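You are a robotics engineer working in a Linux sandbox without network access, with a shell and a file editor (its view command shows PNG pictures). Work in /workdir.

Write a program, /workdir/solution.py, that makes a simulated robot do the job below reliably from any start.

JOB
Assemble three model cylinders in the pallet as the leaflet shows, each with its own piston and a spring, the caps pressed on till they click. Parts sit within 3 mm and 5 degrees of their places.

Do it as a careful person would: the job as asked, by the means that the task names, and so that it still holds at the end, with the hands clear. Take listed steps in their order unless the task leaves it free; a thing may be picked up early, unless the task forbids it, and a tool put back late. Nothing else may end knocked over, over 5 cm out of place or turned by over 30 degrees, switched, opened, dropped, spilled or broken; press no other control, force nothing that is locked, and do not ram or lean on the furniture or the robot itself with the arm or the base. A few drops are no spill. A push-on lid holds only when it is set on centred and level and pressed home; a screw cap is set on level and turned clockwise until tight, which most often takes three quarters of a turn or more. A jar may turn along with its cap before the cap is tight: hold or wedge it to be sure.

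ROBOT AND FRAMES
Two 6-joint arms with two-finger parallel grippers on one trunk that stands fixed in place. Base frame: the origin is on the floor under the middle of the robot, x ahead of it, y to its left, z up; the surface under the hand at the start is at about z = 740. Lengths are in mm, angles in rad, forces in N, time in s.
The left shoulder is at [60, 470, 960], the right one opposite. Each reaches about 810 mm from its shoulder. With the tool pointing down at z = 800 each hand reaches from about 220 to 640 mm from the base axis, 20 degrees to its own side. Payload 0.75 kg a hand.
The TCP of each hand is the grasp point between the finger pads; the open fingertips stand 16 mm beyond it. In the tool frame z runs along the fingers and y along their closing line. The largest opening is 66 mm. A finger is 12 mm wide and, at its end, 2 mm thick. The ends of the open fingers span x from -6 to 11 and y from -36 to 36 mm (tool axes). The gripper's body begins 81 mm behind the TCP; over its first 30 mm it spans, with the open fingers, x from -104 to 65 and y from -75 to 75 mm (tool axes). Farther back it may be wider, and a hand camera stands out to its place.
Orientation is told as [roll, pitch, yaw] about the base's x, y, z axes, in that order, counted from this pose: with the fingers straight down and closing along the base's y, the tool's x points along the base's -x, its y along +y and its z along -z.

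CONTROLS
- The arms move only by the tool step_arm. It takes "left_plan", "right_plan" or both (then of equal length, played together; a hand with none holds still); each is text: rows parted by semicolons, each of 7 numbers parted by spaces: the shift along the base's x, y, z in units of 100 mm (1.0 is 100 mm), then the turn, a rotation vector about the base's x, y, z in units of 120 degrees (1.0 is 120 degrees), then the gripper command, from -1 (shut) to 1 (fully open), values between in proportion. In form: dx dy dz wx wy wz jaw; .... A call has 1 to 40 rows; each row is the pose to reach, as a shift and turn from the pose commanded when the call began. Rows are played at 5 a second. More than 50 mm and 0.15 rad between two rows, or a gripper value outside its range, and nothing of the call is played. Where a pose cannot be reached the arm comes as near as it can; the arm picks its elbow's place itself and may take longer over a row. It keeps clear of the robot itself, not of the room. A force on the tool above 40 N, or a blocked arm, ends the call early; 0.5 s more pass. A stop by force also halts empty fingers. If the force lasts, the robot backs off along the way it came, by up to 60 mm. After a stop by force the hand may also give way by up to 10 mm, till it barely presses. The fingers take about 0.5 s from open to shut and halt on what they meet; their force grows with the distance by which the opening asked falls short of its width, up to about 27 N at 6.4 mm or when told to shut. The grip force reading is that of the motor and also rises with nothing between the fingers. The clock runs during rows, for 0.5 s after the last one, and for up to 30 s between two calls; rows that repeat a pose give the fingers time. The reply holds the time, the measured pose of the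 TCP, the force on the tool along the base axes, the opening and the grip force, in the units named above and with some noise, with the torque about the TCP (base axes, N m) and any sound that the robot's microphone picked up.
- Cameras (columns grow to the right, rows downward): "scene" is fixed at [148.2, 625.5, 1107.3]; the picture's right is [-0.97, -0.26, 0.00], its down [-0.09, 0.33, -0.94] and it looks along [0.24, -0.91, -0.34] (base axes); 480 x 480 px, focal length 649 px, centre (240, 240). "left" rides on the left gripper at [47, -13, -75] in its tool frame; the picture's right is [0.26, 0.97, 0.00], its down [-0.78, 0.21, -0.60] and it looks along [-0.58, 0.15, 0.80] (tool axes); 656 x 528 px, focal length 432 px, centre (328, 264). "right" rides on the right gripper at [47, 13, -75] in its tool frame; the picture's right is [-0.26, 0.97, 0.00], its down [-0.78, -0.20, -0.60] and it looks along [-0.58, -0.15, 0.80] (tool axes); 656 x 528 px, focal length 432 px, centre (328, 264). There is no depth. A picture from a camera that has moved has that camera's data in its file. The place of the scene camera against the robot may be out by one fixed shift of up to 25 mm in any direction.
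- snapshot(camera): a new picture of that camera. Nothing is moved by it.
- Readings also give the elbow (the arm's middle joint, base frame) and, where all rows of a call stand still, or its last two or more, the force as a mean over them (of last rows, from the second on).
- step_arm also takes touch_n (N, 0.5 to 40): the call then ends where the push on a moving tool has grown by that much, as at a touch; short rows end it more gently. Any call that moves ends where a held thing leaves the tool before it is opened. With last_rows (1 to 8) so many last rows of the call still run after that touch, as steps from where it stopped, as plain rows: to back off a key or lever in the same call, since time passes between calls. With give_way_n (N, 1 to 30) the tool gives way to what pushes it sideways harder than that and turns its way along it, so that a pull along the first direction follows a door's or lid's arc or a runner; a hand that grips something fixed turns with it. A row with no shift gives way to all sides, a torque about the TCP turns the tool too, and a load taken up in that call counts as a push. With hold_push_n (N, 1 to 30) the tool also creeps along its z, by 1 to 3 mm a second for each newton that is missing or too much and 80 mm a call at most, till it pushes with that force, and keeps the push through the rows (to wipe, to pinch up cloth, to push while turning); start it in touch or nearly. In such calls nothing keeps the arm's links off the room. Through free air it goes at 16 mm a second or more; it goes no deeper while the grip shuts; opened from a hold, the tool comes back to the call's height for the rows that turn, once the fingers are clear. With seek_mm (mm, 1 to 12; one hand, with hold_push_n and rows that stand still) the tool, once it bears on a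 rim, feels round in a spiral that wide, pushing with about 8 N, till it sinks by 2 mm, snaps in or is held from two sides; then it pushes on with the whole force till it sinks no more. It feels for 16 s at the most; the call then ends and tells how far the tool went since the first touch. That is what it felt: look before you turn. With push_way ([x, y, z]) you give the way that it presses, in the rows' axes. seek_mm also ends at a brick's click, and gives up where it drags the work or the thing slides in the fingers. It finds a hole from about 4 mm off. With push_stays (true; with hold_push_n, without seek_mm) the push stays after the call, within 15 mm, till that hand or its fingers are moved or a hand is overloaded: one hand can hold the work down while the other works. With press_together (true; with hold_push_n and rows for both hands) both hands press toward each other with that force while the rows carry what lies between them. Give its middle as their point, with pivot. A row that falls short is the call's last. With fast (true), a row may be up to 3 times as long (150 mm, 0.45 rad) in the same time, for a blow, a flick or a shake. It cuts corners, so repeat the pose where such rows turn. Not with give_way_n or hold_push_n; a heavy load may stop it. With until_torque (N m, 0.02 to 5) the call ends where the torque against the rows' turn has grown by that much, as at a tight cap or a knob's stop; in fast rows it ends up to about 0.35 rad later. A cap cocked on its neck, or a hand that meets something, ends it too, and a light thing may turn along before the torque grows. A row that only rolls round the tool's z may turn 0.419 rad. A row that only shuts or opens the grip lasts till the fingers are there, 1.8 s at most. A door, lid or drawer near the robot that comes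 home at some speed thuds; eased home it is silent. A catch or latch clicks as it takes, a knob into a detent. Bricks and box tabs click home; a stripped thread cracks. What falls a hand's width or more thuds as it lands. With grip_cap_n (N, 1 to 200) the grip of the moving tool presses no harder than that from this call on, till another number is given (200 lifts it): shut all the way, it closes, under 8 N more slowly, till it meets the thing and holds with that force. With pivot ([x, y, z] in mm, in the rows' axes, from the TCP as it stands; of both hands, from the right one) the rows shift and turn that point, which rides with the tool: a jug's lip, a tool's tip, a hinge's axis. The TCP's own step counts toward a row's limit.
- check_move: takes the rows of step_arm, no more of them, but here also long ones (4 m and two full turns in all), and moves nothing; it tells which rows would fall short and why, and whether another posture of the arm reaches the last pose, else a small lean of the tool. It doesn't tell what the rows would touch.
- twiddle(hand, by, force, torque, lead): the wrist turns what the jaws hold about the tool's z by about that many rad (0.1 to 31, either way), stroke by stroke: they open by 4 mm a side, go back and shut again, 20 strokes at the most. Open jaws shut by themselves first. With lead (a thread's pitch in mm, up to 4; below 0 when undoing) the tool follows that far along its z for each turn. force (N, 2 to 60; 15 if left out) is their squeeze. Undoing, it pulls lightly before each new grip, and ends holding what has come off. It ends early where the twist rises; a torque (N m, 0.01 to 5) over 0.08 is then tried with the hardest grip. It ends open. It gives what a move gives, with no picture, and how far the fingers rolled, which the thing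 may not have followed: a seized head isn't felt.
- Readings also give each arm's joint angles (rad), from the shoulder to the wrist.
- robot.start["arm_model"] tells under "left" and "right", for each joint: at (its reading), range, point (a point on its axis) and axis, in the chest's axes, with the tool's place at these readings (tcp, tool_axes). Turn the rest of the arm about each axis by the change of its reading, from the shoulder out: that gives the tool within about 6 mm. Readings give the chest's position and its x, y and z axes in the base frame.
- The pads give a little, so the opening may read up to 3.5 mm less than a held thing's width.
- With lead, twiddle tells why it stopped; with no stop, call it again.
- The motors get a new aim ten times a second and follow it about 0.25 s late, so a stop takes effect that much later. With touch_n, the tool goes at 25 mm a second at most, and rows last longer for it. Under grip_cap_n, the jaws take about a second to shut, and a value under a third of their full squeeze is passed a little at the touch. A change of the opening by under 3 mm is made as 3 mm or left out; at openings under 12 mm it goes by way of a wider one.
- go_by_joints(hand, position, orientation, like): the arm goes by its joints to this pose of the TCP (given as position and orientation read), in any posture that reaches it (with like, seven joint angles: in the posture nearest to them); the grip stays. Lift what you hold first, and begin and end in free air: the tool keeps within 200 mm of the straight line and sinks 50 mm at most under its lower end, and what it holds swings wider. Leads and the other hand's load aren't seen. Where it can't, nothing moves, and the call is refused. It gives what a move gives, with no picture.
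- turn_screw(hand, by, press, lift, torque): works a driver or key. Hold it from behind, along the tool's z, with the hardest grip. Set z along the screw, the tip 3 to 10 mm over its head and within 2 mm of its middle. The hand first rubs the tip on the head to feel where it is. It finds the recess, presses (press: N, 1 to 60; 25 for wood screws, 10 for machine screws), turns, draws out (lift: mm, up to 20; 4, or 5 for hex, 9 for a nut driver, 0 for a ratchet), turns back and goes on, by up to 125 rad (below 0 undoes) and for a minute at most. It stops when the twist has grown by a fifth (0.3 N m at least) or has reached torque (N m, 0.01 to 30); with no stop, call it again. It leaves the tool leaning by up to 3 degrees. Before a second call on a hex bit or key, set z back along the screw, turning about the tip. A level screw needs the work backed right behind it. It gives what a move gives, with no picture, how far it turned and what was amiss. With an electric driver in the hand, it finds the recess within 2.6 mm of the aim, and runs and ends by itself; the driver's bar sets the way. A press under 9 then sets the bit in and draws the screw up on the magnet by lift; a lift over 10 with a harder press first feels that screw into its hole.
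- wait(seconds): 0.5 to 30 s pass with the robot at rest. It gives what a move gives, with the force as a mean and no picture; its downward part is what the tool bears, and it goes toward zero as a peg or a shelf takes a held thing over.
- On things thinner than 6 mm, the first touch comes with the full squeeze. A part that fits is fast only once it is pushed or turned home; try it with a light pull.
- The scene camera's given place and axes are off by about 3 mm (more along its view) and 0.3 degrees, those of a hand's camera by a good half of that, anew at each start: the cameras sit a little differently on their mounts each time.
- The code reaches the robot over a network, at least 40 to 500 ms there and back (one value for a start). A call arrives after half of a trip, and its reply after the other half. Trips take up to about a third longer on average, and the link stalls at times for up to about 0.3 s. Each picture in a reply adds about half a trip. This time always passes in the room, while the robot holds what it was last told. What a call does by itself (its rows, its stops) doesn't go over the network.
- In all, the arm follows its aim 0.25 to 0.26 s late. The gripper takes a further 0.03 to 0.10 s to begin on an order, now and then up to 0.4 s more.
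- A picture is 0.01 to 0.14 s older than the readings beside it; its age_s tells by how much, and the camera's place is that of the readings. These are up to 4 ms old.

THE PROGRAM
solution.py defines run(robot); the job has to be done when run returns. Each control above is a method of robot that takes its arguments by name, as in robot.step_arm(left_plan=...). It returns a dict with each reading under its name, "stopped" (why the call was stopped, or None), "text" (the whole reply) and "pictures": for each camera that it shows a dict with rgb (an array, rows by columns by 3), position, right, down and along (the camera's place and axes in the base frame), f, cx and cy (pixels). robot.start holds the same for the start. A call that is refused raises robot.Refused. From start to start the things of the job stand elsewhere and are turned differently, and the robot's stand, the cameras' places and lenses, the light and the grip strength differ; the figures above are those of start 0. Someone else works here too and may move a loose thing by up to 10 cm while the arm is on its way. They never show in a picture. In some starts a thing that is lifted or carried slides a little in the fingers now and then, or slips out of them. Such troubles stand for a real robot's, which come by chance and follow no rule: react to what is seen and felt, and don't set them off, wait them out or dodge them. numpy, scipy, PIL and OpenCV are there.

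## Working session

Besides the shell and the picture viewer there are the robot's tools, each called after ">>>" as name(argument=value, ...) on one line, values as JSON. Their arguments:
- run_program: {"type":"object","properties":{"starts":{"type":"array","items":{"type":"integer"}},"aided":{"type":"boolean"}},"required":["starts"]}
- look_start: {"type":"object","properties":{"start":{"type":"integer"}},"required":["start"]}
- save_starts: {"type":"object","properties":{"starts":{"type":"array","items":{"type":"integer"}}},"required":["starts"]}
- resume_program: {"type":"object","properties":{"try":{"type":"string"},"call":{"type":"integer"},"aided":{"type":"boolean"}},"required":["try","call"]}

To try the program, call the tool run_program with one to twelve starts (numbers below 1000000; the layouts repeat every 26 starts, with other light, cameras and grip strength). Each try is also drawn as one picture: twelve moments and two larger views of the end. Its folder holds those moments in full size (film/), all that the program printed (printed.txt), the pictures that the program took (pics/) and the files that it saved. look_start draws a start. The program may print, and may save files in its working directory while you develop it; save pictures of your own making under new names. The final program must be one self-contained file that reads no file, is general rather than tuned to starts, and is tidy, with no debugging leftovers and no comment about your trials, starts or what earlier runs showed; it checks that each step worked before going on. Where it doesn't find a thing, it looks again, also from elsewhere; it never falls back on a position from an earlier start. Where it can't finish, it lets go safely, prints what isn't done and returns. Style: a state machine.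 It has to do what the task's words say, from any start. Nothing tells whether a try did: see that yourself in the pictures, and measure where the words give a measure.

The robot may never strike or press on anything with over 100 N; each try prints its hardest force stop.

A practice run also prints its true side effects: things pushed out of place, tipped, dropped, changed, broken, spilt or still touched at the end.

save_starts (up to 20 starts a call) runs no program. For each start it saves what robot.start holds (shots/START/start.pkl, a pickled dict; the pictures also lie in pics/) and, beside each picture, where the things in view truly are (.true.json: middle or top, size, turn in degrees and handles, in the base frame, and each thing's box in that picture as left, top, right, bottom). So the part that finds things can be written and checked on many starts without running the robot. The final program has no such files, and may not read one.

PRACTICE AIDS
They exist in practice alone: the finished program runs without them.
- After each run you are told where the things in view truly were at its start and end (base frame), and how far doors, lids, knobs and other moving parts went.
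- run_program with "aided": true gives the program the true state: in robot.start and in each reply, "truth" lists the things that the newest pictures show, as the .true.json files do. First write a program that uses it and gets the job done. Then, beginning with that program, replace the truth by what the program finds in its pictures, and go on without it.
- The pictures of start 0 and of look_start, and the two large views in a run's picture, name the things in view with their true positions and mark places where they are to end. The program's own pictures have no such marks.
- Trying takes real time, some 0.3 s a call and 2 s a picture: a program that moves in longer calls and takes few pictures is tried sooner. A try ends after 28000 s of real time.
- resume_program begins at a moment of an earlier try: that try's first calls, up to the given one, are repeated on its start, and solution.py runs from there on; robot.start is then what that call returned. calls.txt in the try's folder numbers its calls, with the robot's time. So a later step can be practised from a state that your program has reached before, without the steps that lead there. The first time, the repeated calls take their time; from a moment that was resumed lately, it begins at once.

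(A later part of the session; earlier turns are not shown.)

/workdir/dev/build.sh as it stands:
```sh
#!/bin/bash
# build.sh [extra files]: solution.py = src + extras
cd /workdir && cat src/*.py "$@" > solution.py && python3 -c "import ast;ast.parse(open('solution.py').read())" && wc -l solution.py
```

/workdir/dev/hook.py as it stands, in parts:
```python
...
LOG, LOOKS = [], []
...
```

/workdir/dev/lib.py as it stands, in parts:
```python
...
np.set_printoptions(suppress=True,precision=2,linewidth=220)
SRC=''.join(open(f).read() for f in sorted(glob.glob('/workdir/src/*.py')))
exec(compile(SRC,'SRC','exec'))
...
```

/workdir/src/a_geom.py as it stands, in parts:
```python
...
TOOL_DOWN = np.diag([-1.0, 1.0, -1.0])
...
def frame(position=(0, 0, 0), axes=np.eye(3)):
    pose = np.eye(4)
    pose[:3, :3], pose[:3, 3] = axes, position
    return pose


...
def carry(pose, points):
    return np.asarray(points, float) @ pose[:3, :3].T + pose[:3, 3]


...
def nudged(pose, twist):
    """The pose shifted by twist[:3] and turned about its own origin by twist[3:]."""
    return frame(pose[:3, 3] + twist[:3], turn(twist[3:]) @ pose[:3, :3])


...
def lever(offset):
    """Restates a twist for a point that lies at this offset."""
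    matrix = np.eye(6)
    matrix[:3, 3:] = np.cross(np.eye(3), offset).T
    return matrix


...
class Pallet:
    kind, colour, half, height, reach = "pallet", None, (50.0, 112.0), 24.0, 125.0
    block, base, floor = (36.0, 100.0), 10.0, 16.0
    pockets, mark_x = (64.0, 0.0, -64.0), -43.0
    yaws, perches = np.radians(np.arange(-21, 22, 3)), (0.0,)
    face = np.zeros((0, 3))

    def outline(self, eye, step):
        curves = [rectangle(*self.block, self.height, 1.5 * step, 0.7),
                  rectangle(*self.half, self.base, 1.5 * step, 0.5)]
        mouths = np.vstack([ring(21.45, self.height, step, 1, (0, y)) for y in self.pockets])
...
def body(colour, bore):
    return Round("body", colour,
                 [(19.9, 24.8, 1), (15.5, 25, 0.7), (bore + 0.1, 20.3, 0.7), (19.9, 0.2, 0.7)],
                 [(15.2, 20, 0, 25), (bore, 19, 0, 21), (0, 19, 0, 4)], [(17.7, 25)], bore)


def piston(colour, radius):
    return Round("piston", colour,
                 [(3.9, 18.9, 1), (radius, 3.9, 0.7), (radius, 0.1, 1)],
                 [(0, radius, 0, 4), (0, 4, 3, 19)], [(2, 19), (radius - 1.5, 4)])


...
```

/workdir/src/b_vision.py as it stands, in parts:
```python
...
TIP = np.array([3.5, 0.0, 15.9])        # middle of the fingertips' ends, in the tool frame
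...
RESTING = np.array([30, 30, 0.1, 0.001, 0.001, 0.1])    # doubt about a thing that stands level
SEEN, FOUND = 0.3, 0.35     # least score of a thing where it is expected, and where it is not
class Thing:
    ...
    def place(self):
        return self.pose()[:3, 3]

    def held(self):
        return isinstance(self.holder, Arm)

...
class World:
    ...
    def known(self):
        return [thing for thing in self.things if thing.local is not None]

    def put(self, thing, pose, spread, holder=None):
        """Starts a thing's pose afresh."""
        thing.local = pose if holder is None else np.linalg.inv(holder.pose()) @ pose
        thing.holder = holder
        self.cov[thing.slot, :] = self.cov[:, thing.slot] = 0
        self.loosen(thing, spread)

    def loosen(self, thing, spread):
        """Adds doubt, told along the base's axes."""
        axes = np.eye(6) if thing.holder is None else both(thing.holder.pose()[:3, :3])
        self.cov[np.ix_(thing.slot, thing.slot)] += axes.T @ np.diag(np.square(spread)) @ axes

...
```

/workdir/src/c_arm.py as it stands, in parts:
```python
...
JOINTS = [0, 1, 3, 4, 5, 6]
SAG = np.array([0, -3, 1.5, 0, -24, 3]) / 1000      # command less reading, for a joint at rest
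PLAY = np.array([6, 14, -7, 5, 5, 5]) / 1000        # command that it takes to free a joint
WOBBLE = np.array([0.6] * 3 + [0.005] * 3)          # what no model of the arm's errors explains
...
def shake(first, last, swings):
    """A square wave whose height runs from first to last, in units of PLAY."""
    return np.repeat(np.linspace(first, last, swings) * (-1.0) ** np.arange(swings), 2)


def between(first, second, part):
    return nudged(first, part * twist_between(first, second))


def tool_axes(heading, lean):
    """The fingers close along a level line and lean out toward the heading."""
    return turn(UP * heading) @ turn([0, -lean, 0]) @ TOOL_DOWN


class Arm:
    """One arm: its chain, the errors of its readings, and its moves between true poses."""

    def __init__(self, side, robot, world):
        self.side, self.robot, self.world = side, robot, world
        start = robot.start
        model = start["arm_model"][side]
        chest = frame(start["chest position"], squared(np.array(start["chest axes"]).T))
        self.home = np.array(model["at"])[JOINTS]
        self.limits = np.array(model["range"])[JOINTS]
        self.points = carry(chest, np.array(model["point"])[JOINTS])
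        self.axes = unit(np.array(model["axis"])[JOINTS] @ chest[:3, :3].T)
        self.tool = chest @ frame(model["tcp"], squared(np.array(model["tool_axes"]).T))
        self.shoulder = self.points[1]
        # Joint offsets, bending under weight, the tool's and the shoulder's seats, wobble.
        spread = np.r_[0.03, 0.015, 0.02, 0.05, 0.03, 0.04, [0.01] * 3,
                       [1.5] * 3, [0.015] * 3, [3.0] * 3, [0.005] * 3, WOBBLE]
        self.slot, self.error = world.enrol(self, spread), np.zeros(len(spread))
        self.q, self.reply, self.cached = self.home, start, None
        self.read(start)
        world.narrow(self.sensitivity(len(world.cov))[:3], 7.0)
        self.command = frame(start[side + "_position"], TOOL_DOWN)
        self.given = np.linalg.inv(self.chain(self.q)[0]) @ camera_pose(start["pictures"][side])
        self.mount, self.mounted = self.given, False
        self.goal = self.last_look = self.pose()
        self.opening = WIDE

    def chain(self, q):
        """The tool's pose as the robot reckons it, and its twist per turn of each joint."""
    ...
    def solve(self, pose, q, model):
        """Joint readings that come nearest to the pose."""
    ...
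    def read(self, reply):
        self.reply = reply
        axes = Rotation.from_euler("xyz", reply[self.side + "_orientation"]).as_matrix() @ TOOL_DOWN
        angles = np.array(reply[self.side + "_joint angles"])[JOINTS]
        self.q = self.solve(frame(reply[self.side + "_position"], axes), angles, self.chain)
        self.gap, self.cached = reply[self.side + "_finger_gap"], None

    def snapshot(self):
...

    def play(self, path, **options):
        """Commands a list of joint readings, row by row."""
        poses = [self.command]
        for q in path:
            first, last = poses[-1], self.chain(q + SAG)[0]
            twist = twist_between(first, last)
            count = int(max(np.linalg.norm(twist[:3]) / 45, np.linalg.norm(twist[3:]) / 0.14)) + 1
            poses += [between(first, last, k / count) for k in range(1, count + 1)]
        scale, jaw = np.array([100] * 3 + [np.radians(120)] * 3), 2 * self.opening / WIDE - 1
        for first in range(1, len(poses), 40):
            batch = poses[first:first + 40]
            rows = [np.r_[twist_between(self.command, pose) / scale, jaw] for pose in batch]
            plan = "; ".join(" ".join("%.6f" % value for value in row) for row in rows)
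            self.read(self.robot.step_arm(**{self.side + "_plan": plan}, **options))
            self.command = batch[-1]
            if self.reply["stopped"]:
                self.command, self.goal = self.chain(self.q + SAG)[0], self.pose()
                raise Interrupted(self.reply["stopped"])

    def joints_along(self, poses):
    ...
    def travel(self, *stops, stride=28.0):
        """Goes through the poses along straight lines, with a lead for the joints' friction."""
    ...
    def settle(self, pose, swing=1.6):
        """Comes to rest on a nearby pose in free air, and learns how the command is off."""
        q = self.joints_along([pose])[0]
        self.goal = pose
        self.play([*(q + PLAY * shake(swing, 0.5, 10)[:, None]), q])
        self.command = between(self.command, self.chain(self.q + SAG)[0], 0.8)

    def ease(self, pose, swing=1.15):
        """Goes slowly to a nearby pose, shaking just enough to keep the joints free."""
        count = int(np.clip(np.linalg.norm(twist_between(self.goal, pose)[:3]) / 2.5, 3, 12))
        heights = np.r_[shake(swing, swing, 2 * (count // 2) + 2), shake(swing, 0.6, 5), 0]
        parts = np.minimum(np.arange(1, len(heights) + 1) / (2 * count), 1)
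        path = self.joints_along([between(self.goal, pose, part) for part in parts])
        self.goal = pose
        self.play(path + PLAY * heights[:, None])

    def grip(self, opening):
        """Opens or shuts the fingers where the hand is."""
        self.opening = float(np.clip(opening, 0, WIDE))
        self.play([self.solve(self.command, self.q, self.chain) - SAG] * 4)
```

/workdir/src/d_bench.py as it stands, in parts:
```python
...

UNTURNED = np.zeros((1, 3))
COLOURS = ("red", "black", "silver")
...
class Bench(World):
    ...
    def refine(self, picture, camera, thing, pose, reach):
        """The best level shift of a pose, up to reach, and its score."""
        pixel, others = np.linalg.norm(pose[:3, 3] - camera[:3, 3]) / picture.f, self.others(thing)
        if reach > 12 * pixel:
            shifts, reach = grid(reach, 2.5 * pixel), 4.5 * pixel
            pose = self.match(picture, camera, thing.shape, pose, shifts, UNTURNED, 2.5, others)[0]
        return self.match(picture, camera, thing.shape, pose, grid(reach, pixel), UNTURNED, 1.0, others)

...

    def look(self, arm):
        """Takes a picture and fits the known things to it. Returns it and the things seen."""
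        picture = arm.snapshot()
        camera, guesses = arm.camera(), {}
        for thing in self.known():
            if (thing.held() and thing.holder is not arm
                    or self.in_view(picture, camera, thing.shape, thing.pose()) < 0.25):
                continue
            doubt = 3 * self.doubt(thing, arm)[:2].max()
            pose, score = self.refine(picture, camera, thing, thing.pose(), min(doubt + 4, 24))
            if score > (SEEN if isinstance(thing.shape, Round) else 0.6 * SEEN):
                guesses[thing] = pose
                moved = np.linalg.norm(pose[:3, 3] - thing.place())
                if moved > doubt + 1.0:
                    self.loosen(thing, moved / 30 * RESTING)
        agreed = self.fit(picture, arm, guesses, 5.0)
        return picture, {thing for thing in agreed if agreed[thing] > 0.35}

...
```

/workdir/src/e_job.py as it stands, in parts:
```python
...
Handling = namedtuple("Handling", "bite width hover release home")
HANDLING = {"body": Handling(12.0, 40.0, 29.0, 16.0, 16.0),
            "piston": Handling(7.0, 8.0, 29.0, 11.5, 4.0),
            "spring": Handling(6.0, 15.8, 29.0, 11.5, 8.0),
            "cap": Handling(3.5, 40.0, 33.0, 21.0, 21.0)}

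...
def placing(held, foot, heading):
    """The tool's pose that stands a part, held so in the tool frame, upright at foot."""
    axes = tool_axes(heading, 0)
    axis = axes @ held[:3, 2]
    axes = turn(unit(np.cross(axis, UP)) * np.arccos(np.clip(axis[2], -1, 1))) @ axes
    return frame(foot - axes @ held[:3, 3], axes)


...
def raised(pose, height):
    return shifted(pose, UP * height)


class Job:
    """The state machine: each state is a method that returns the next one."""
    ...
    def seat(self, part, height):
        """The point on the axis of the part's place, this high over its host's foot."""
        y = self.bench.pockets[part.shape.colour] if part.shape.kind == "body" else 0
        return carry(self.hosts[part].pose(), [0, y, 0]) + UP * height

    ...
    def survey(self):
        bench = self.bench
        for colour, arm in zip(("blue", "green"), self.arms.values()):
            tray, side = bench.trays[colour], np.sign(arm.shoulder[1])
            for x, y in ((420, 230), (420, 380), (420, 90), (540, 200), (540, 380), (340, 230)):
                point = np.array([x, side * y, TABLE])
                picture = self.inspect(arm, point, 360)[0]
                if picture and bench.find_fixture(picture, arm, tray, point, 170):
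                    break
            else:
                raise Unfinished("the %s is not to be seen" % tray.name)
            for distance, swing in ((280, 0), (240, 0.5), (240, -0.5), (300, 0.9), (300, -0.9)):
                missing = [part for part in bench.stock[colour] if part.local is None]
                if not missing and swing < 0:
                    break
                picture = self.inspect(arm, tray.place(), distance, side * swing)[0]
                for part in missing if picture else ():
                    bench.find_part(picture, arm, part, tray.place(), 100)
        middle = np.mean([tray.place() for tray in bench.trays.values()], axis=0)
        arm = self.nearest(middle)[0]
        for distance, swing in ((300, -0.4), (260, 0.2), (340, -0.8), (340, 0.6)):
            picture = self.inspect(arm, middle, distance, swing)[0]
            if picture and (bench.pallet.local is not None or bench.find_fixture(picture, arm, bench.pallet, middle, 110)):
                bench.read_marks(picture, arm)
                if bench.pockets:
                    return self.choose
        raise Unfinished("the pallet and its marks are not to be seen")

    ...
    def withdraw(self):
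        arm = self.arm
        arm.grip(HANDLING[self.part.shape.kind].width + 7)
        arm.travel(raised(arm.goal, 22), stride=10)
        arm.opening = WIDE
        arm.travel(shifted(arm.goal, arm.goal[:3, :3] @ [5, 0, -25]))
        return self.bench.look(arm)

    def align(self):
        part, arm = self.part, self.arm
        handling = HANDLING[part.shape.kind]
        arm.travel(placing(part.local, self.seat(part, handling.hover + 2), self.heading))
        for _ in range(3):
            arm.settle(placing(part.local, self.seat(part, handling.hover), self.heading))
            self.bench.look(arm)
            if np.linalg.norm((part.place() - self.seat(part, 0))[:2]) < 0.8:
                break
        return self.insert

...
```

View /tmp/v/m.png

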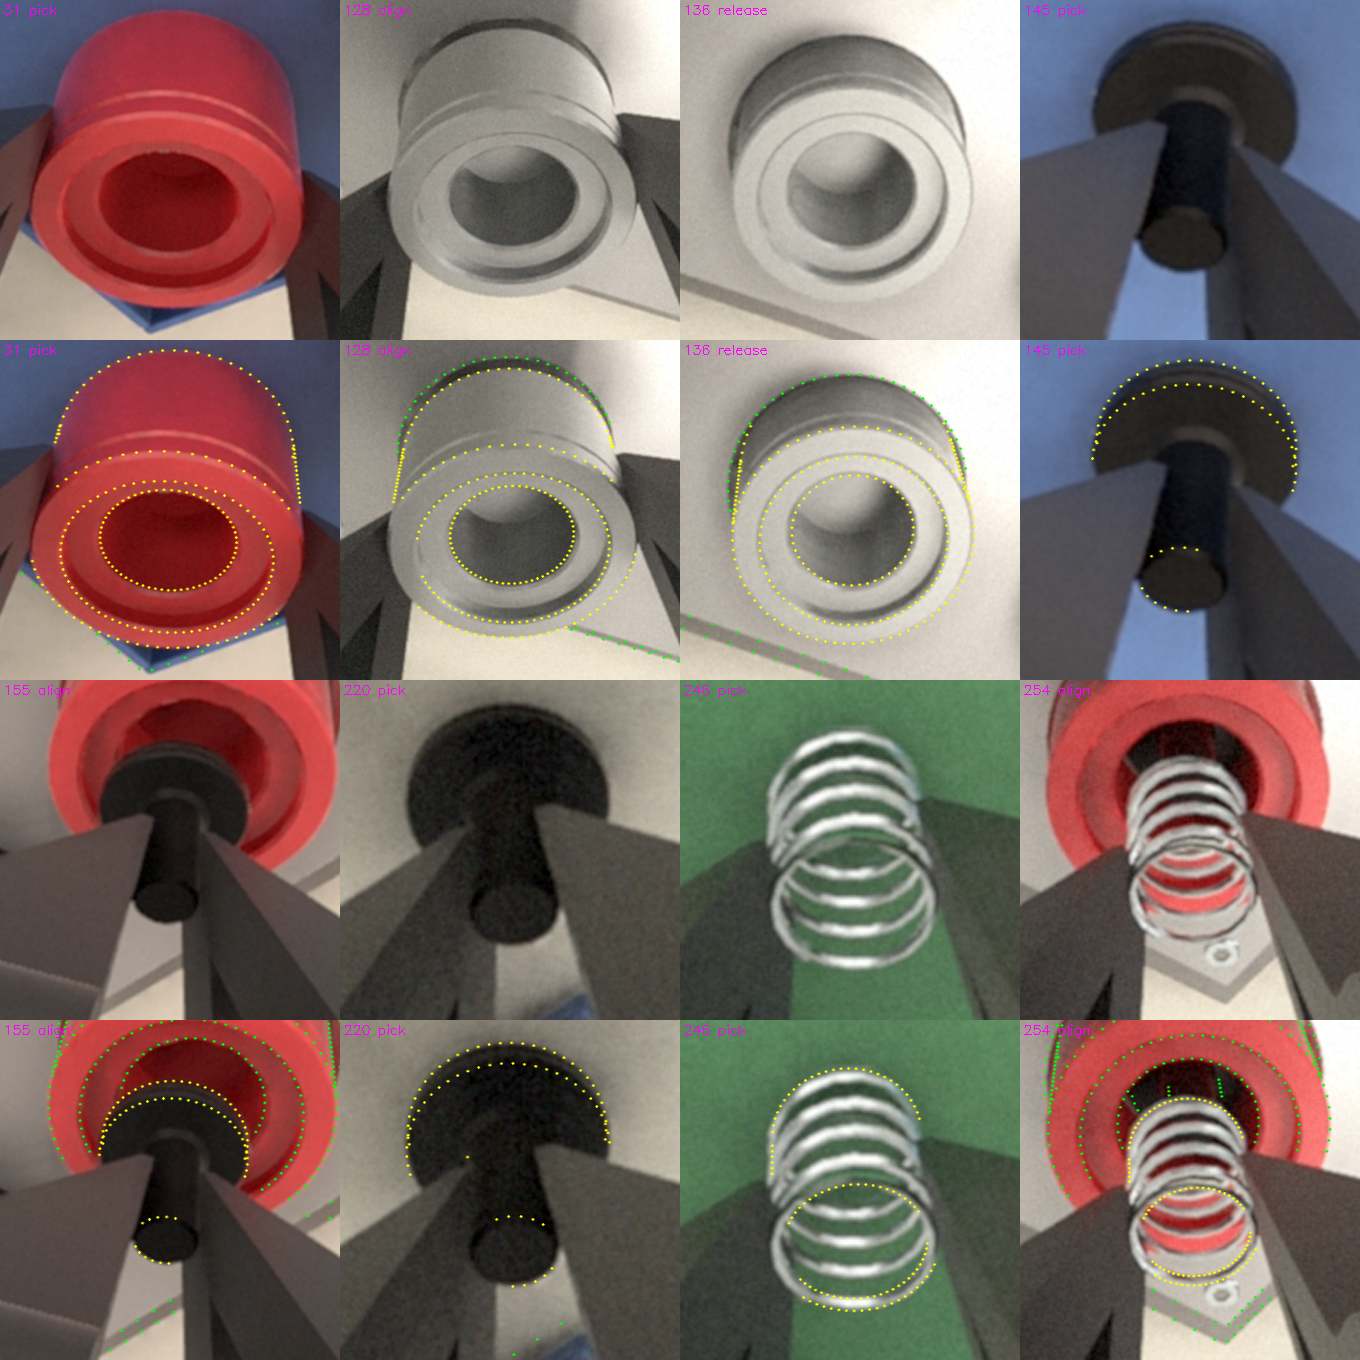

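```bash
cd /workdir && python3 - <<'E'
def edit(f,pairs):
    s=open('/workdir/src/'+f).read()
    for a,b in pairs:
        assert s.count(a)==1,(f,a,s.count(a))
        s=s.replace(a,b)
    open('/workdir/src/'+f,'w').write(s)
edit('a_geom.py',[("(36.0, 100.0), 10.0, 16.0","(36.0, 100.0), 10.0, 15.0"),
("(bore + 0.1, 20.3, 0.7)","(bore + 0.4, 20.5, 0.7)"),("(0, 19, 0, 4)]","(0, 19, 0, 2)]"),
("(radius, 3.9, 0.7), (radius, 0.1, 1)]","(radius, 2.9, 0.7), (radius, 0.2, 1)]"),
("[(0, radius, 0, 4), (0, 4, 3, 19)], [(2, 19), (radius - 1.5, 4)]","[(0, radius, 0, 3), (0, 4, 2, 19)], [(2, 19), (radius - 1.5, 3)]")])
edit('c_arm.py',[
('''SAG = np.array([0, -3, 1.5, 0, -24, 3]) / 1000      # command less reading, for a joint at rest
''','''STIFFNESS = np.array([60, 150, 150, 15, 35, 15]) * 1000.0       # of the joints, in N mm per rad
STICKING = np.array([1.2, 1.3, 1.7, 3, 3, 3.3]) / 1000          # what a shake leaves of friction
'''),
('''class Arm:
''','''class Droop:
    """A Kalman filter for how far the joints rest from their command.

    Its states: five weights that bear on the joints, a rest for each joint that holds
    only nearby, and the twist by which the remembered command is off.
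    """
    NEARBY = np.array([0.7, 1, 1, 1.5, 1.5, 1.5]) / 1000

    def __init__(self):
        self.values = np.r_[0.021, 0.011, -0.007, np.zeros(8)]
        self.cov = np.diag(np.r_[0.012, 0.008, [0.008] * 3, self.NEARBY, [8.0] * 3, [0.004] * 3] ** 2)
        self.last = np.zeros(6)

    @staticmethod
    def terms(pose, joints):
        wrist = (lever(-200 * pose[:3, 2]) @ joints)[2]
        loads = np.zeros((6, 5))
        loads[[1, 2], [0, 1]] = wrist[1:3] / (500, 300)
        loads[[1, 2, 4], [2, 3, 4]] = (joints[2] - wrist)[[1, 2, 4]] / 200
        return np.c_[loads, np.eye(6)]

    def at(self, pose, joints):
        return self.terms(pose, joints) @ self.values

    def lose_command(self):
        self.cov[11:, :] = self.cov[:, 11:] = 0
        self.cov[11:, 11:] = np.diag(np.square([8.0] * 3 + [0.02] * 3))

    def learn(self, q, pose, joints, lag):
        """Takes in a command less its reading; returns the twist that mends the command."""
        kept, near = np.exp(-np.linalg.norm(q - self.last) / 0.3), slice(5, 11)
        self.last = q
        self.values[near] *= kept
        self.cov[near, :] *= kept
        self.cov[:, near] *= kept
        self.cov[near, near] += (1 - kept ** 2) * np.diag(self.NEARBY ** 2)
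        matrix = np.c_[self.terms(pose, joints), np.linalg.inv(joints)]
        link = self.cov @ matrix.T
        gain = link @ np.linalg.inv(matrix @ link + np.diag(STICKING ** 2))
        change = gain @ (lag - self.at(pose, joints))
        self.values, self.cov = self.values + change[:11], self.cov - gain @ link.T
        return -change[11:]


class Arm:
'''),
('''        self.command = frame(start[side + "_position"], TOOL_DOWN)
''','''        self.droop = Droop()
        self.command = frame(self.commanding(self.q)[:3, 3], TOOL_DOWN)
'''),
('''    def play(self, path, **options):
        """Commands a list of joint readings, row by row."""
        poses = [self.command]
        for q in path:
            first, last = poses[-1], self.chain(q + SAG)[0]
''','''    def commanding(self, q):
        """The command under which the joints rest at these readings."""
        return self.chain(q + self.droop.at(*self.chain(q)))[0]

    def take_bearings(self):
        """Starts afresh from where the arm is, when it has not done as it was told."""
        self.command, self.goal = self.commanding(self.q), self.pose()
        self.droop.lose_command()

    def play(self, path, **options):
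        """Commands a list of joint readings, row by row."""
        self.send([self.commanding(q) for q in path], **options)

    def send(self, commands, **options):
        poses = [self.command]
        for last in commands:
            first = poses[-1]
'''),
('''                self.command, self.goal = self.chain(self.q + SAG)[0], self.pose()
                raise''','''                self.take_bearings()
                raise'''),
('''> 25:
            self.command, self.goal = self.chain(self.q + SAG)[0], self.pose()
''','''> 30:
            self.take_bearings()
'''),
('''        self.command = between(self.command, self.chain(self.q + SAG)[0], 0.8)
''','''        lag = self.solve(self.command, self.q, self.chain) - self.q
        self.command = nudged(self.command, self.droop.learn(self.q, *self.chain(self.q), lag))
'''),
('''    def ease(self, pose, swing=1.15):''','''    def ease(self, pose, swing=1.3):'''),
('''shake(swing, swing, 2 * (count // 2) + 2), shake(swing, 0.6, 5), 0]''','''shake(swing, 1.1, 2 * (count // 2) + 2), shake(1.1, 0.6, 5), 0]'''),
('''        self.play([self.solve(self.command, self.q, self.chain) - SAG] * 4)
''','''        self.send([self.command] * 4)

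    def push(self, force):
        """Bears down with the fingertips, by the joints' torques alone, so nothing slides."""
        pose, joints = self.chain(self.q)
        torque = -force * (lever(pose[:3, :3] @ TIP) @ joints)[2]
        first, last = self.command, self.commanding(self.q + torque / STIFFNESS)
        self.send([between(first, last, part) for part in (0.2, 0.4, 0.6, 0.8, 1, 1, 1)])
''')])
edit('d_bench.py',[
('''            doubt = 3 * self.doubt(thing, arm)[:2].max()
            pose, score = self.refine(picture, camera, thing, thing.pose(), min(doubt + 4, 24))
            if score > (SEEN if isinstance(thing.shape, Round) else 0.6 * SEEN):
                guesses[thing] = pose
                moved = np.linalg.norm(pose[:3, 3] - thing.place())
                if moved > doubt + 1.0:
                    self.loosen(thing, moved / 30 * RESTING)
''','''            pose = self.follow(picture, arm, thing)
            if pose is not None:
                guesses[thing] = pose
'''),
('''    def look(self, arm):''','''    def follow(self, picture, arm, thing):
        """The thing's rough pose in the picture, or None. It may have been nudged a little."""
        camera, least = arm.camera(), SEEN if isinstance(thing.shape, Round) else 0.6 * SEEN
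        doubt = min(2.5 * self.doubt(thing, arm)[:2].max() + 0.5, 20)
        pose, score = self.refine(picture, camera, thing, thing.pose(), doubt)
        if thing.holder is None and score < 0.6:
            nudge, better = self.refine(picture, camera, thing, thing.pose(), doubt + 6)
            if better > max(1.3 * score, least + 0.1):
                self.loosen(thing, RESTING * np.linalg.norm(nudge[:3, 3] - thing.place()) / 30)
                return nudge
        return pose if score > least else None

    def look(self, arm):'''),
('''        picture = arm.snapshot()
        camera, guesses''','''        picture = arm.snapshot()
        for thing in self.known():
            self.loosen(thing, CREEP if thing.held() else RESTING / 300)
        camera, guesses'''),
('''UNTURNED = ''','''CREEP = np.array([0.2, 0.2, 0.15, 0.015, 0.015, 0.0])    # of a held part, from look to look
UNTURNED = ''')])
edit('e_job.py',[
('''Handling(12.0, 40.0, 29.0, 16.0, 16.0)''','''Handling(12.0, 40.0, 32.0, 15.0, 15.0)'''),
('''Handling(7.0, 8.0, 29.0, 11.5, 4.0)''','''Handling(7.0, 8.0, 32.0, 11.5, 2.0)'''),
('''Handling(6.0, 15.8, 29.0, 11.5, 8.0)''','''Handling(6.0, 15.8, 32.0, 11.5, 5.0)'''),
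('''Handling(3.5, 40.0, 33.0, 21.0, 21.0)''','''Handling(3.5, 40.0, 34.0, 21.0, 21.0)'''),
('''            for distance, swing in ((280, 0), (240''','''            arm.settle(arm.goal)
            for distance, swing in ((280, 0), (240'''),
('''            if np.linalg.norm((part.place() - self.seat(part, 0))[:2]) < 0.8:''','''            if np.linalg.norm(placing(part.local, self.seat(part, handling.hover), self.heading)[:3, 3] - arm.goal[:3, 3]) < 3 and np.linalg.norm((part.place() - self.seat(part, 0))[:2]) < 1.5:'''),
])
open('/workdir/dev/ed.py','w').write('''def edit(f,pairs):
    f=f if '/' in f else '/workdir/src/'+f
    s=open(f).read()
    for a,b in pairs:
        assert s.count(a)==1,(f,a,s.count(a))
        s=s.replace(a,b)
    open(f,'w').write(s)
def swap(f,start,end,new):
    f=f if '/' in f else '/workdir/src/'+f
    s=open(f).read(); assert s.count(start)==1,(start,s.count(start)); i=s.index(start); j=len(s) if end is None else s.index(end,i+1)
    open(f,'w').write(s[:i]+new+s[j:])
''')
E
cat > dev/x1.py <<'E'
def press(self):
    part, arm, b = self.part, self.arm, self.bench
    k = b.caps.index(part)
    def report(tag):
        r = arm.reply; s = arm.side; qc = arm.solve(arm.command, arm.q, arm.chain); pose, J = arm.chain(arm.q)
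        tau = J.T @ np.r_[r[s + '_force'], np.array(r[s + '_moment']) * 1000] / 1000
        print('  ', tag, '#%d' % (len(LOG) - 1), 'F', r[s + '_force'], 'tip', (carry(arm.pose(), TIP) - self.seat(part, 0)).round(1), 'gap', arm.gap, 'dq', ((qc - arm.q - arm.droop.at(pose, J)) * 1000).round(0), 'tau', tau.round(2))
    report('in')
    rest = arm.goal
    if k == 1:
        b.put(part, frame(self.seat(part, 24)), [1, 1, 2, .03, .03, 0], self.hosts[part]); self.withdraw()
        arm.opening = 16; axes = tool_axes(self.heading, self.lean); at = lambda z: frame(self.seat(part, z) - axes @ TIP, axes)
        arm.travel(at(44)); arm.settle(at(44)); b.look(arm); arm.ease(at(31)); report('touch'); rest = at(36)
    for F in (4, 8, 12, 17, 22, 27, 32):
        arm.push(F); report('push %d' % F)
        if F in (8, 17, 32): b.look(arm)
    for F in (20, 10, 3): arm.push(F)
    report('off')
    if k == 1:
        arm.goal = arm.pose(); arm.travel(raised(arm.goal, 20))
    arm.goal = arm.pose()
    return self.release
Job.press = press
E
dev/build.sh dev/hook.py dev/x1.py
```

```text
1412 solution.py
```

>>> run_program(starts=[9,3,10], aided=true)

```text
start 9: the program crashed; ended at 935 s after 336 calls; force stops 1, the hardest at 40 N; side effects: mc cap silver is still touched; picture: runs/009_start9/film.png
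truly, at the start (base frame, mm): wide-bore body middle [405.0, 50.0, 757.0], turned 90.0 degrees; wide piston middle [338.0, 105.0, 754.0], turned 90.0 degrees; return spring middle [338.0, -440.0, 751.0], turned 90.0 degrees; narrow-bore body middle [405.0, 160.0, 757.0], turned 90.0 degrees; narrow piston middle [338.0, 50.0, 754.0], turned 90.0 degrees; return spring middle [338.0, -330.0, 751.0], turned 90.0 degrees; wide-bore body middle [405.0, 105.0, 757.0], turned 90.0 degrees; wide piston middle [338.0, 160.0, 754.0], turned 90.0 degrees; return spring middle [338.0, -385.0, 751.0], turned 90.0 degrees; cylinder cap middle [405.0, -385.0, 759.0], turned 90.0 degrees; cylinder cap middle [405.0, -440.0, 759.0], turned 90.0 degrees; cylinder cap middle [405.0, -330.0, 759.0], turned 90.0 degrees; blue parts tray middle [373.0, 105.0, 746.0], turned -90.0 degrees; assembly pallet middle [378.0, -140.0, 752.0], turned -90.0 degrees; upper coils middle [338.0, -330.0, 759.0], slid to 0.0 (shut 0.0, open 8.0); leaflet middle [597.0, -118.0, 873.0], turned -95.0 degrees
truly, at the end (base frame, mm): wide-bore body middle [377.0, -76.0, 767.0], turned 82.0 degrees; wide piston middle [378.0, -203.0, 766.0], turned 70.0 degrees; narrow-bore body middle [378.0, -140.0, 767.0], turned 47.0 degrees; narrow piston middle [378.0, -140.0, 766.0], turned 74.0 degrees; wide-bore body middle [378.0, -204.0, 767.0], turned 47.0 degrees; wide piston middle [377.0, -75.0, 766.0], turned 83.0 degrees; return spring middle [378.0, -203.0, 766.0], turned 143.0 degrees; cylinder cap middle [405.0, -385.0, 759.0], turned 90.0 degrees; cylinder cap middle [377.0, -76.0, 784.0], turned 121.0 degrees; cylinder cap middle [378.0, -140.0, 781.0], turned 99.0 degrees; upper coils middle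 [378.0, -140.0, 771.0], slid to 2.5 (shut 0.0, open 8.0); assembly pallet middle [378.0, -140.0, 752.0], turned -90.0 degrees; upper coils middle [378.0, -203.0, 774.0], slid to 0.0 (shut 0.0, open 8.0); leaflet middle [597.0, -118.0, 873.0], turned -95.0 degrees; shirt basket middle [500.0, 395.0, 765.0], turned -90.0 degrees; blue parts tray middle [373.0, 105.0, 746.0], turned -90.0 degrees
truly, parts that move: upper coils slides from 0 (shut) to 8 (open) mm: 0 at the start, 0 to 2.5 on the way, 0 at the end
om after the stop); the commanded pose is now the measured one
Traceback (most recent call last):
  File "solution.py", line 1370, in hooked
    try: body(job, spy)
         ~~~~^^^^^^^^^^
  File "solution.py", line 1389, in <lambda>
    hooked(robot, lambda job, spy: job.run())
                                   ~~~~~~~^^
  File "solution.py", line 1071, in run
    state = state()
  File "solution.py", line 1367, in g
    return f(*a)
  File "solution.py", line 1404, in press
    arm.push(F); report('push %d' % F)
    ~~~~~~~~^^^
  File "solution.py", line 854, in push
    self.send([between(first, last, part) for part in (0.2, 0.4, 0.6, 0.8, 1, 1, 1)])
    ~~~~~~~~~^^^^^^^^^^^^^^^^^^^^^^^^^^^^^^^^^^^^^^^^^^^^^^^^^^^^^^^^^^^^^^^^^^^^^^^^
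  File "solution.py", line 804, in send
    raise Interrupted(self.reply["stopped"])
<run_path>.Interrupted: stopped in row 5 (right hand): the force on the tool passed its limit at 40 N (the readings are from after the stop); the commanded pose is now the measured one

   blue tray [376.6 105.4 739.8];   green tray [ 378.5 -385.4  739.6];   pallet [ 382.4 -138.7  740.3];   red body [382.4 -73.9 754.9];   piston of the red cylinder [382.  -73.4 756.8];   spring of the red cylinder [381.5 -72.2 760. ];   cap of the red cylinder [382.5 -73.1 776.6];   black body [ 382.2 -138.6  755.1];   piston of the black cylinder [ 382.7 -138.3  757.1];   spring of the black cylinder [ 382.6 -137.9  760.3];   cap of the black cylinder [ 382.2 -138.2  778.7];   silver body [ 382.3 -202.3  755.5];   piston of the silver cylinder [ 382.  -201.8  757.4];   spring of the silver cylinder [ 381.9 -201.7  760.4];   cap of the silver cylinder [ 409.9 -385.3  755. ];Traceback (most recent call last):
  File "<frozen runpy>", line 203, in _run_module_as_main
  File "<frozen runpy>", line 88, in _run_code
  File "solution.py", line 1389, in run
    hooked(robot, lambda job, spy: job.run())
    ~~~~~~^^^^^^^^^^^^^^^^^^^^^^^^^^^^^^^^^^^
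  File "solution.py", line 1375, in hooked
    pickle.dump(LOG, open('log.pkl', 'wb')); pickle.dump(LOOKS, open('looks.pkl', 'wb')); pickle.dump(SAVES, open('saves.pkl', 'wb'))
                                                                                          ~~~~~~~~~~~^^^^^^^^^^^^^^^^^^^^^^^^^^^^^^^^
_pickle.PicklingError: Can't pickle <class '<run_path>.Droop'>: import of module '<run_path>' failed

start 3: the program crashed; ended at 626 s after 244 calls; force stops 1, the hardest at 40 N; side effects: mc body red is still touched; mc cap red is still touched; picture: runs/009_start3/film.png
truly, at the start (base frame, mm): wide-bore body middle [404.0, 148.0, 757.0], turned 91.0 degrees; wide piston middle [337.0, 203.0, 754.0], turned 91.0 degrees; return spring middle [344.0, -344.0, 751.0], turned 92.0 degrees; narrow-bore body middle [403.0, 258.0, 757.0], turned 91.0 degrees; narrow piston middle [362.0, 146.0, 754.0], turned 82.0 degrees; return spring middle [360.0, -249.0, 751.0], turned 34.0 degrees; wide-bore body middle [404.0, 203.0, 757.0], turned 91.0 degrees; return spring middle [339.0, -306.0, 751.0], turned 59.0 degrees; cylinder cap middle [409.0, -287.0, 759.0], turned 92.0 degrees; cylinder cap middle [411.0, -342.0, 759.0], turned 92.0 degrees; cylinder cap middle [407.0, -232.0, 759.0], turned 92.0 degrees; blue parts tray middle [372.0, 203.0, 746.0], turned -89.0 degrees; assembly pallet middle [378.0, -40.0, 752.0], turned -90.0 degrees; orange t-shirt middle [502.0, 491.0, 780.0], its own corners (two of the hem, then the upper outer ends) [[546.0, 432.0, 745.0], [498.0, 468.0, 745.0], [509.0, 590.0, 745.0], [585.0, 452.0, 745.0]], the middle of its top edge [495.0, 516.0, 801.0], 17% lying open; shirt basket middle [500.0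, 495.0, 765.0], turned -90.0 degrees; upper coils middle [360.0, -249.0, 759.0], slid to 0.0 (shut 0.0, open 8.0)
truly, at the end (base frame, mm): wide-bore body middle [378.0, 23.0, 768.0], turned 76.0 degrees; wide piston middle [378.0, -104.0, 766.0], turned 31.0 degrees; narrow-bore body middle [378.0, -40.0, 767.0], turned 65.0 degrees; wide-bore body middle [377.0, -104.0, 767.0], turned 40.0 degrees; wide piston middle [378.0, 24.0, 767.0], turned 76.0 degrees; cylinder cap middle [378.0, 23.0, 781.0], turned 105.0 degrees; cylinder cap middle [410.0, -342.0, 759.0], turned 92.0 degrees; cylinder cap middle [406.0, -233.0, 759.0], turned 92.0 degrees; upper coils middle [378.0, -39.0, 774.0], slid to 0.0 (shut 0.0, open 8.0); assembly pallet middle [378.0, -40.0, 752.0], turned -90.0 degrees; upper coils middle [376.0, -104.0, 774.0], slid to 0.0 (shut 0.0, open 8.0); blue parts tray middle [372.0, 203.0, 746.0], turned -89.0 degrees; orange t-shirt middle [502.0, 491.0, 780.0], its own corners (two of the hem, then the upper outer ends) [[546.0, 432.0, 745.0], [498.0, 468.0, 745.0], [509.0, 590.0, 745.0], [585.0, 452.0, 745.0]], the middle of its top edge [495.0, 516.0, 801.0], 17% lying open; leaflet middle [614.0, -30.0, 873.0], turned -89.0 degrees; shirt basket middle [500.0, 495.0, 765.0], turned -90.0 degrees; green parts tray middle [376.0, -288.0, 749.0], turned -88.0 degrees
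truly, parts that move: upper coils slides from 0 (shut) to 8 (open) mm: 0 at the start, 0 to 2.7 on the way, 0 at the end
dings are from after the stop); the commanded pose is now the measured one
Traceback (most recent call last):
  File "solution.py", line 1370, in hooked
    try: body(job, spy)
         ~~~~^^^^^^^^^^
  File "solution.py", line 1389, in <lambda>
    hooked(robot, lambda job, spy: job.run())
                                   ~~~~~~~^^
  File "solution.py", line 1071, in run
    state = state()
  File "solution.py", line 1367, in g
    return f(*a)
  File "solution.py", line 1404, in press
    arm.push(F); report('push %d' % F)
    ~~~~~~~~^^^
  File "solution.py", line 854, in push
    self.send([between(first, last, part) for part in (0.2, 0.4, 0.6, 0.8, 1, 1, 1)])
    ~~~~~~~~~^^^^^^^^^^^^^^^^^^^^^^^^^^^^^^^^^^^^^^^^^^^^^^^^^^^^^^^^^^^^^^^^^^^^^^^^
  File "solution.py", line 804, in send
    raise Interrupted(self.reply["stopped"])
<run_path>.Interrupted: stopped in row 4 (right hand): the force on the tool passed its limit at 40 N (the readings are from after the stop); the commanded pose is now the measured one

   blue tray [370.2 202.  739.7];   green tray [ 375.9 -287.7  740. ];   pallet [376.8 -39.7 740. ];   red body [376.3  24.3 755. ];   piston of the red cylinder [376.1  23.9 757. ];   spring of the red cylinder [375.4  24.4 759.9];   cap of the red cylinder [376.3  22.8 774.6];   black body [376.5 -39.5 754.9];   piston of the black cylinder [376.3 -39.6 756.9];   spring of the black cylinder [376.2 -39.7 759.8];   cap of the black cylinder [ 409.5 -341.8  754.9];   silver body [ 376.4 -104.2  755.2];   piston of the silver cylinder [ 376.8 -104.   757.1];   spring of the silver cylinder [ 375.3 -103.9  759.8];   cap of the silver cylinder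 [ 405.6 -232.1  755. ];Traceback (most recent call last):
  File "<frozen runpy>", line 203, in _run_module_as_main
  File "<frozen runpy>", line 88, in _run_code
  File "solution.py", line 1389, in run
    hooked(robot, lambda job, spy: job.run())
    ~~~~~~^^^^^^^^^^^^^^^^^^^^^^^^^^^^^^^^^^^
  File "solution.py", line 1375, in hooked
    pickle.dump(LOG, open('log.pkl', 'wb')); pickle.dump(LOOKS, open('looks.pkl', 'wb')); pickle.dump(SAVES, open('saves.pkl', 'wb'))
                                                                                          ~~~~~~~~~~~^^^^^^^^^^^^^^^^^^^^^^^^^^^^^^^^
_pickle.PicklingError: Can't pickle <class '<run_path>.Droop'>: import of module '<run_path>' failed

start 10: the program crashed; ended at 768 s after 278 calls; force stops 0; side effects: mc cap black is still touched; picture: runs/009_start10/film.png
truly, at the start (base frame, mm): wide-bore body middle [504.0, 150.0, 757.0], turned 91.0 degrees; wide piston middle [436.0, 204.0, 754.0], turned 91.0 degrees; return spring middle [434.0, -319.0, 751.0], turned 120.0 degrees; narrow-bore body middle [502.0, 260.0, 757.0], turned 91.0 degrees; narrow piston middle [437.0, 149.0, 754.0], turned 91.0 degrees; return spring middle [438.0, -230.0, 751.0], turned 90.0 degrees; wide-bore body middle [503.0, 205.0, 757.0], turned 91.0 degrees; wide piston middle [427.0, 264.0, 754.0], turned -78.0 degrees; return spring middle [438.0, -285.0, 751.0], turned 90.0 degrees; cylinder cap middle [505.0, -285.0, 759.0], turned 90.0 degrees; cylinder cap middle [505.0, -340.0, 759.0], turned 90.0 degrees; cylinder cap middle [505.0, -230.0, 759.0], turned 90.0 degrees; assembly pallet middle [478.0, -40.0, 752.0], turned -90.0 degrees; upper coils middle [438.0, -230.0, 759.0],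 slid to 0.0 (shut 0.0, open 8.0); upper coils middle [438.0, -285.0, 759.0], slid to 0.0 (shut 0.0, open 8.0); upper coils middle [434.0, -319.0, 759.0], slid to 0.0 (shut 0.0, open 8.0)
truly, at the end (base frame, mm): wide-bore body middle [478.0, 24.0, 767.0], turned 79.0 degrees; wide piston middle [477.0, -104.0, 766.0], turned 74.0 degrees; return spring middle [479.0, 22.0, 766.0], turned 177.0 degrees; narrow-bore body middle [478.0, -40.0, 767.0], turned 68.0 degrees; return spring middle [476.0, -106.0, 766.0], turned 99.0 degrees; wide-bore body middle [478.0, -104.0, 767.0], turned 34.0 degrees; return spring middle [478.0, -40.0, 766.0], turned 111.0 degrees; cylinder cap middle [503.0, -285.0, 759.0], turned 90.0 degrees; cylinder cap middle [503.0, -340.0, 785.0], turned 91.0 degrees; cylinder cap middle [504.0, -230.0, 759.0], turned 90.0 degrees; green parts tray middle [471.0, -285.0, 749.0], turned -90.0 degrees; upper coils middle [476.0, -106.0, 774.0], slid to 0.0 (shut 0.0, open 8.0); shirt basket middle [600.0, -565.0, 765.0], turned -90.0 degrees; blue t-shirt middle [602.0, -569.0, 780.0], its own corners (two of the hem, then the upper outer ends) [[647.0, -628.0, 745.0], [598.0, -592.0, 745.0], [609.0, -470.0, 745.0], [685.0, -607.0, 745.0]], the middle of its top edge [595.0, -544.0, 801.0], 17% lying open; upper coils middle [478.0, -40.0, 774.0], slid to 0.0 (shut 0.0, open 8.0); assembly pallet middle [478.0, -40.0, 752.0], turned -90.0 degrees
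truly, parts that move: upper coils slides from 0 (shut) to 8 (open) mm: 0 at the start, 0 to 0.1 on the way, 0 at the end
 line 616, in tool_axes
    return turn(UP * heading) @ turn([0, -lean, 0]) @ TOOL_DOWN
                ~~~^~~~~~~~~
TypeError: unsupported operand type(s) for *: 'float' and 'NoneType'
Traceback (most recent call last):
  File "solution.py", line 1370, in hooked
    try: body(job, spy)
         ~~~~^^^^^^^^^^
  File "solution.py", line 1389, in <lambda>
    hooked(robot, lambda job, spy: job.run())
                                   ~~~~~~~^^
  File "solution.py", line 1071, in run
    state = state()
  File "solution.py", line 1367, in g
    return f(*a)
  File "solution.py", line 1250, in bring
    self.fly(arm, placing(part.local, hover + UP * 20, self.heading))
                  ~~~~~~~^^^^^^^^^^^^^^^^^^^^^^^^^^^^^^^^^^^^^^^^^^^
  File "solution.py", line 1040, in placing
    axes = tool_axes(heading, 0)
  File "solution.py", line 616, in tool_axes
    return turn(UP * heading) @ turn([0, -lean, 0]) @ TOOL_DOWN
                ~~~^~~~~~~~~
TypeError: unsupported operand type(s) for *: 'float' and 'NoneType'

   blue tray [469.4 205.4 739.8];   green tray [ 471.9 -283.7  739.9];   pallet [477.  -39.6 740.1];   red body [476.8  23.7 755. ];   piston of the red cylinder [476.8  23.6 757. ];   spring of the red cylinder [477.4  22.6 759.9];   cap of the red cylinder [ 502.9 -339.6  779.5];   black body [476.8 -40.1 754.9];   piston of the black cylinder [476.8 -40.2 756.8];   spring of the black cylinder [476.7 -39.7 760. ];   cap of the black cylinder [ 503.6 -285.4  755. ];   silver body [ 476.5 -104.1  755. ];   piston of the silver cylinder [ 476.4 -103.7  756.9];   spring of the silver cylinder [ 475.4 -105.1  759.3];   cap of the silver cylinder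 [ 503.5 -229.7  754.9];Traceback (most recent call last):
  File "<frozen runpy>", line 203, in _run_module_as_main
  File "<frozen runpy>", line 88, in _run_code
  File "solution.py", line 1389, in run
    hooked(robot, lambda job, spy: job.run())
    ~~~~~~^^^^^^^^^^^^^^^^^^^^^^^^^^^^^^^^^^^
  File "solution.py", line 1375, in hooked
    pickle.dump(LOG, open('log.pkl', 'wb')); pickle.dump(LOOKS, open('looks.pkl', 'wb')); pickle.dump(SAVES, open('saves.pkl', 'wb'))
                                                                                          ~~~~~~~~~~~^^^^^^^^^^^^^^^^^^^^^^^^^^^^^^^^
_pickle.PicklingError: Can't pickle <class '<run_path>.Droop'>: import of module '<run_path>' failed
```

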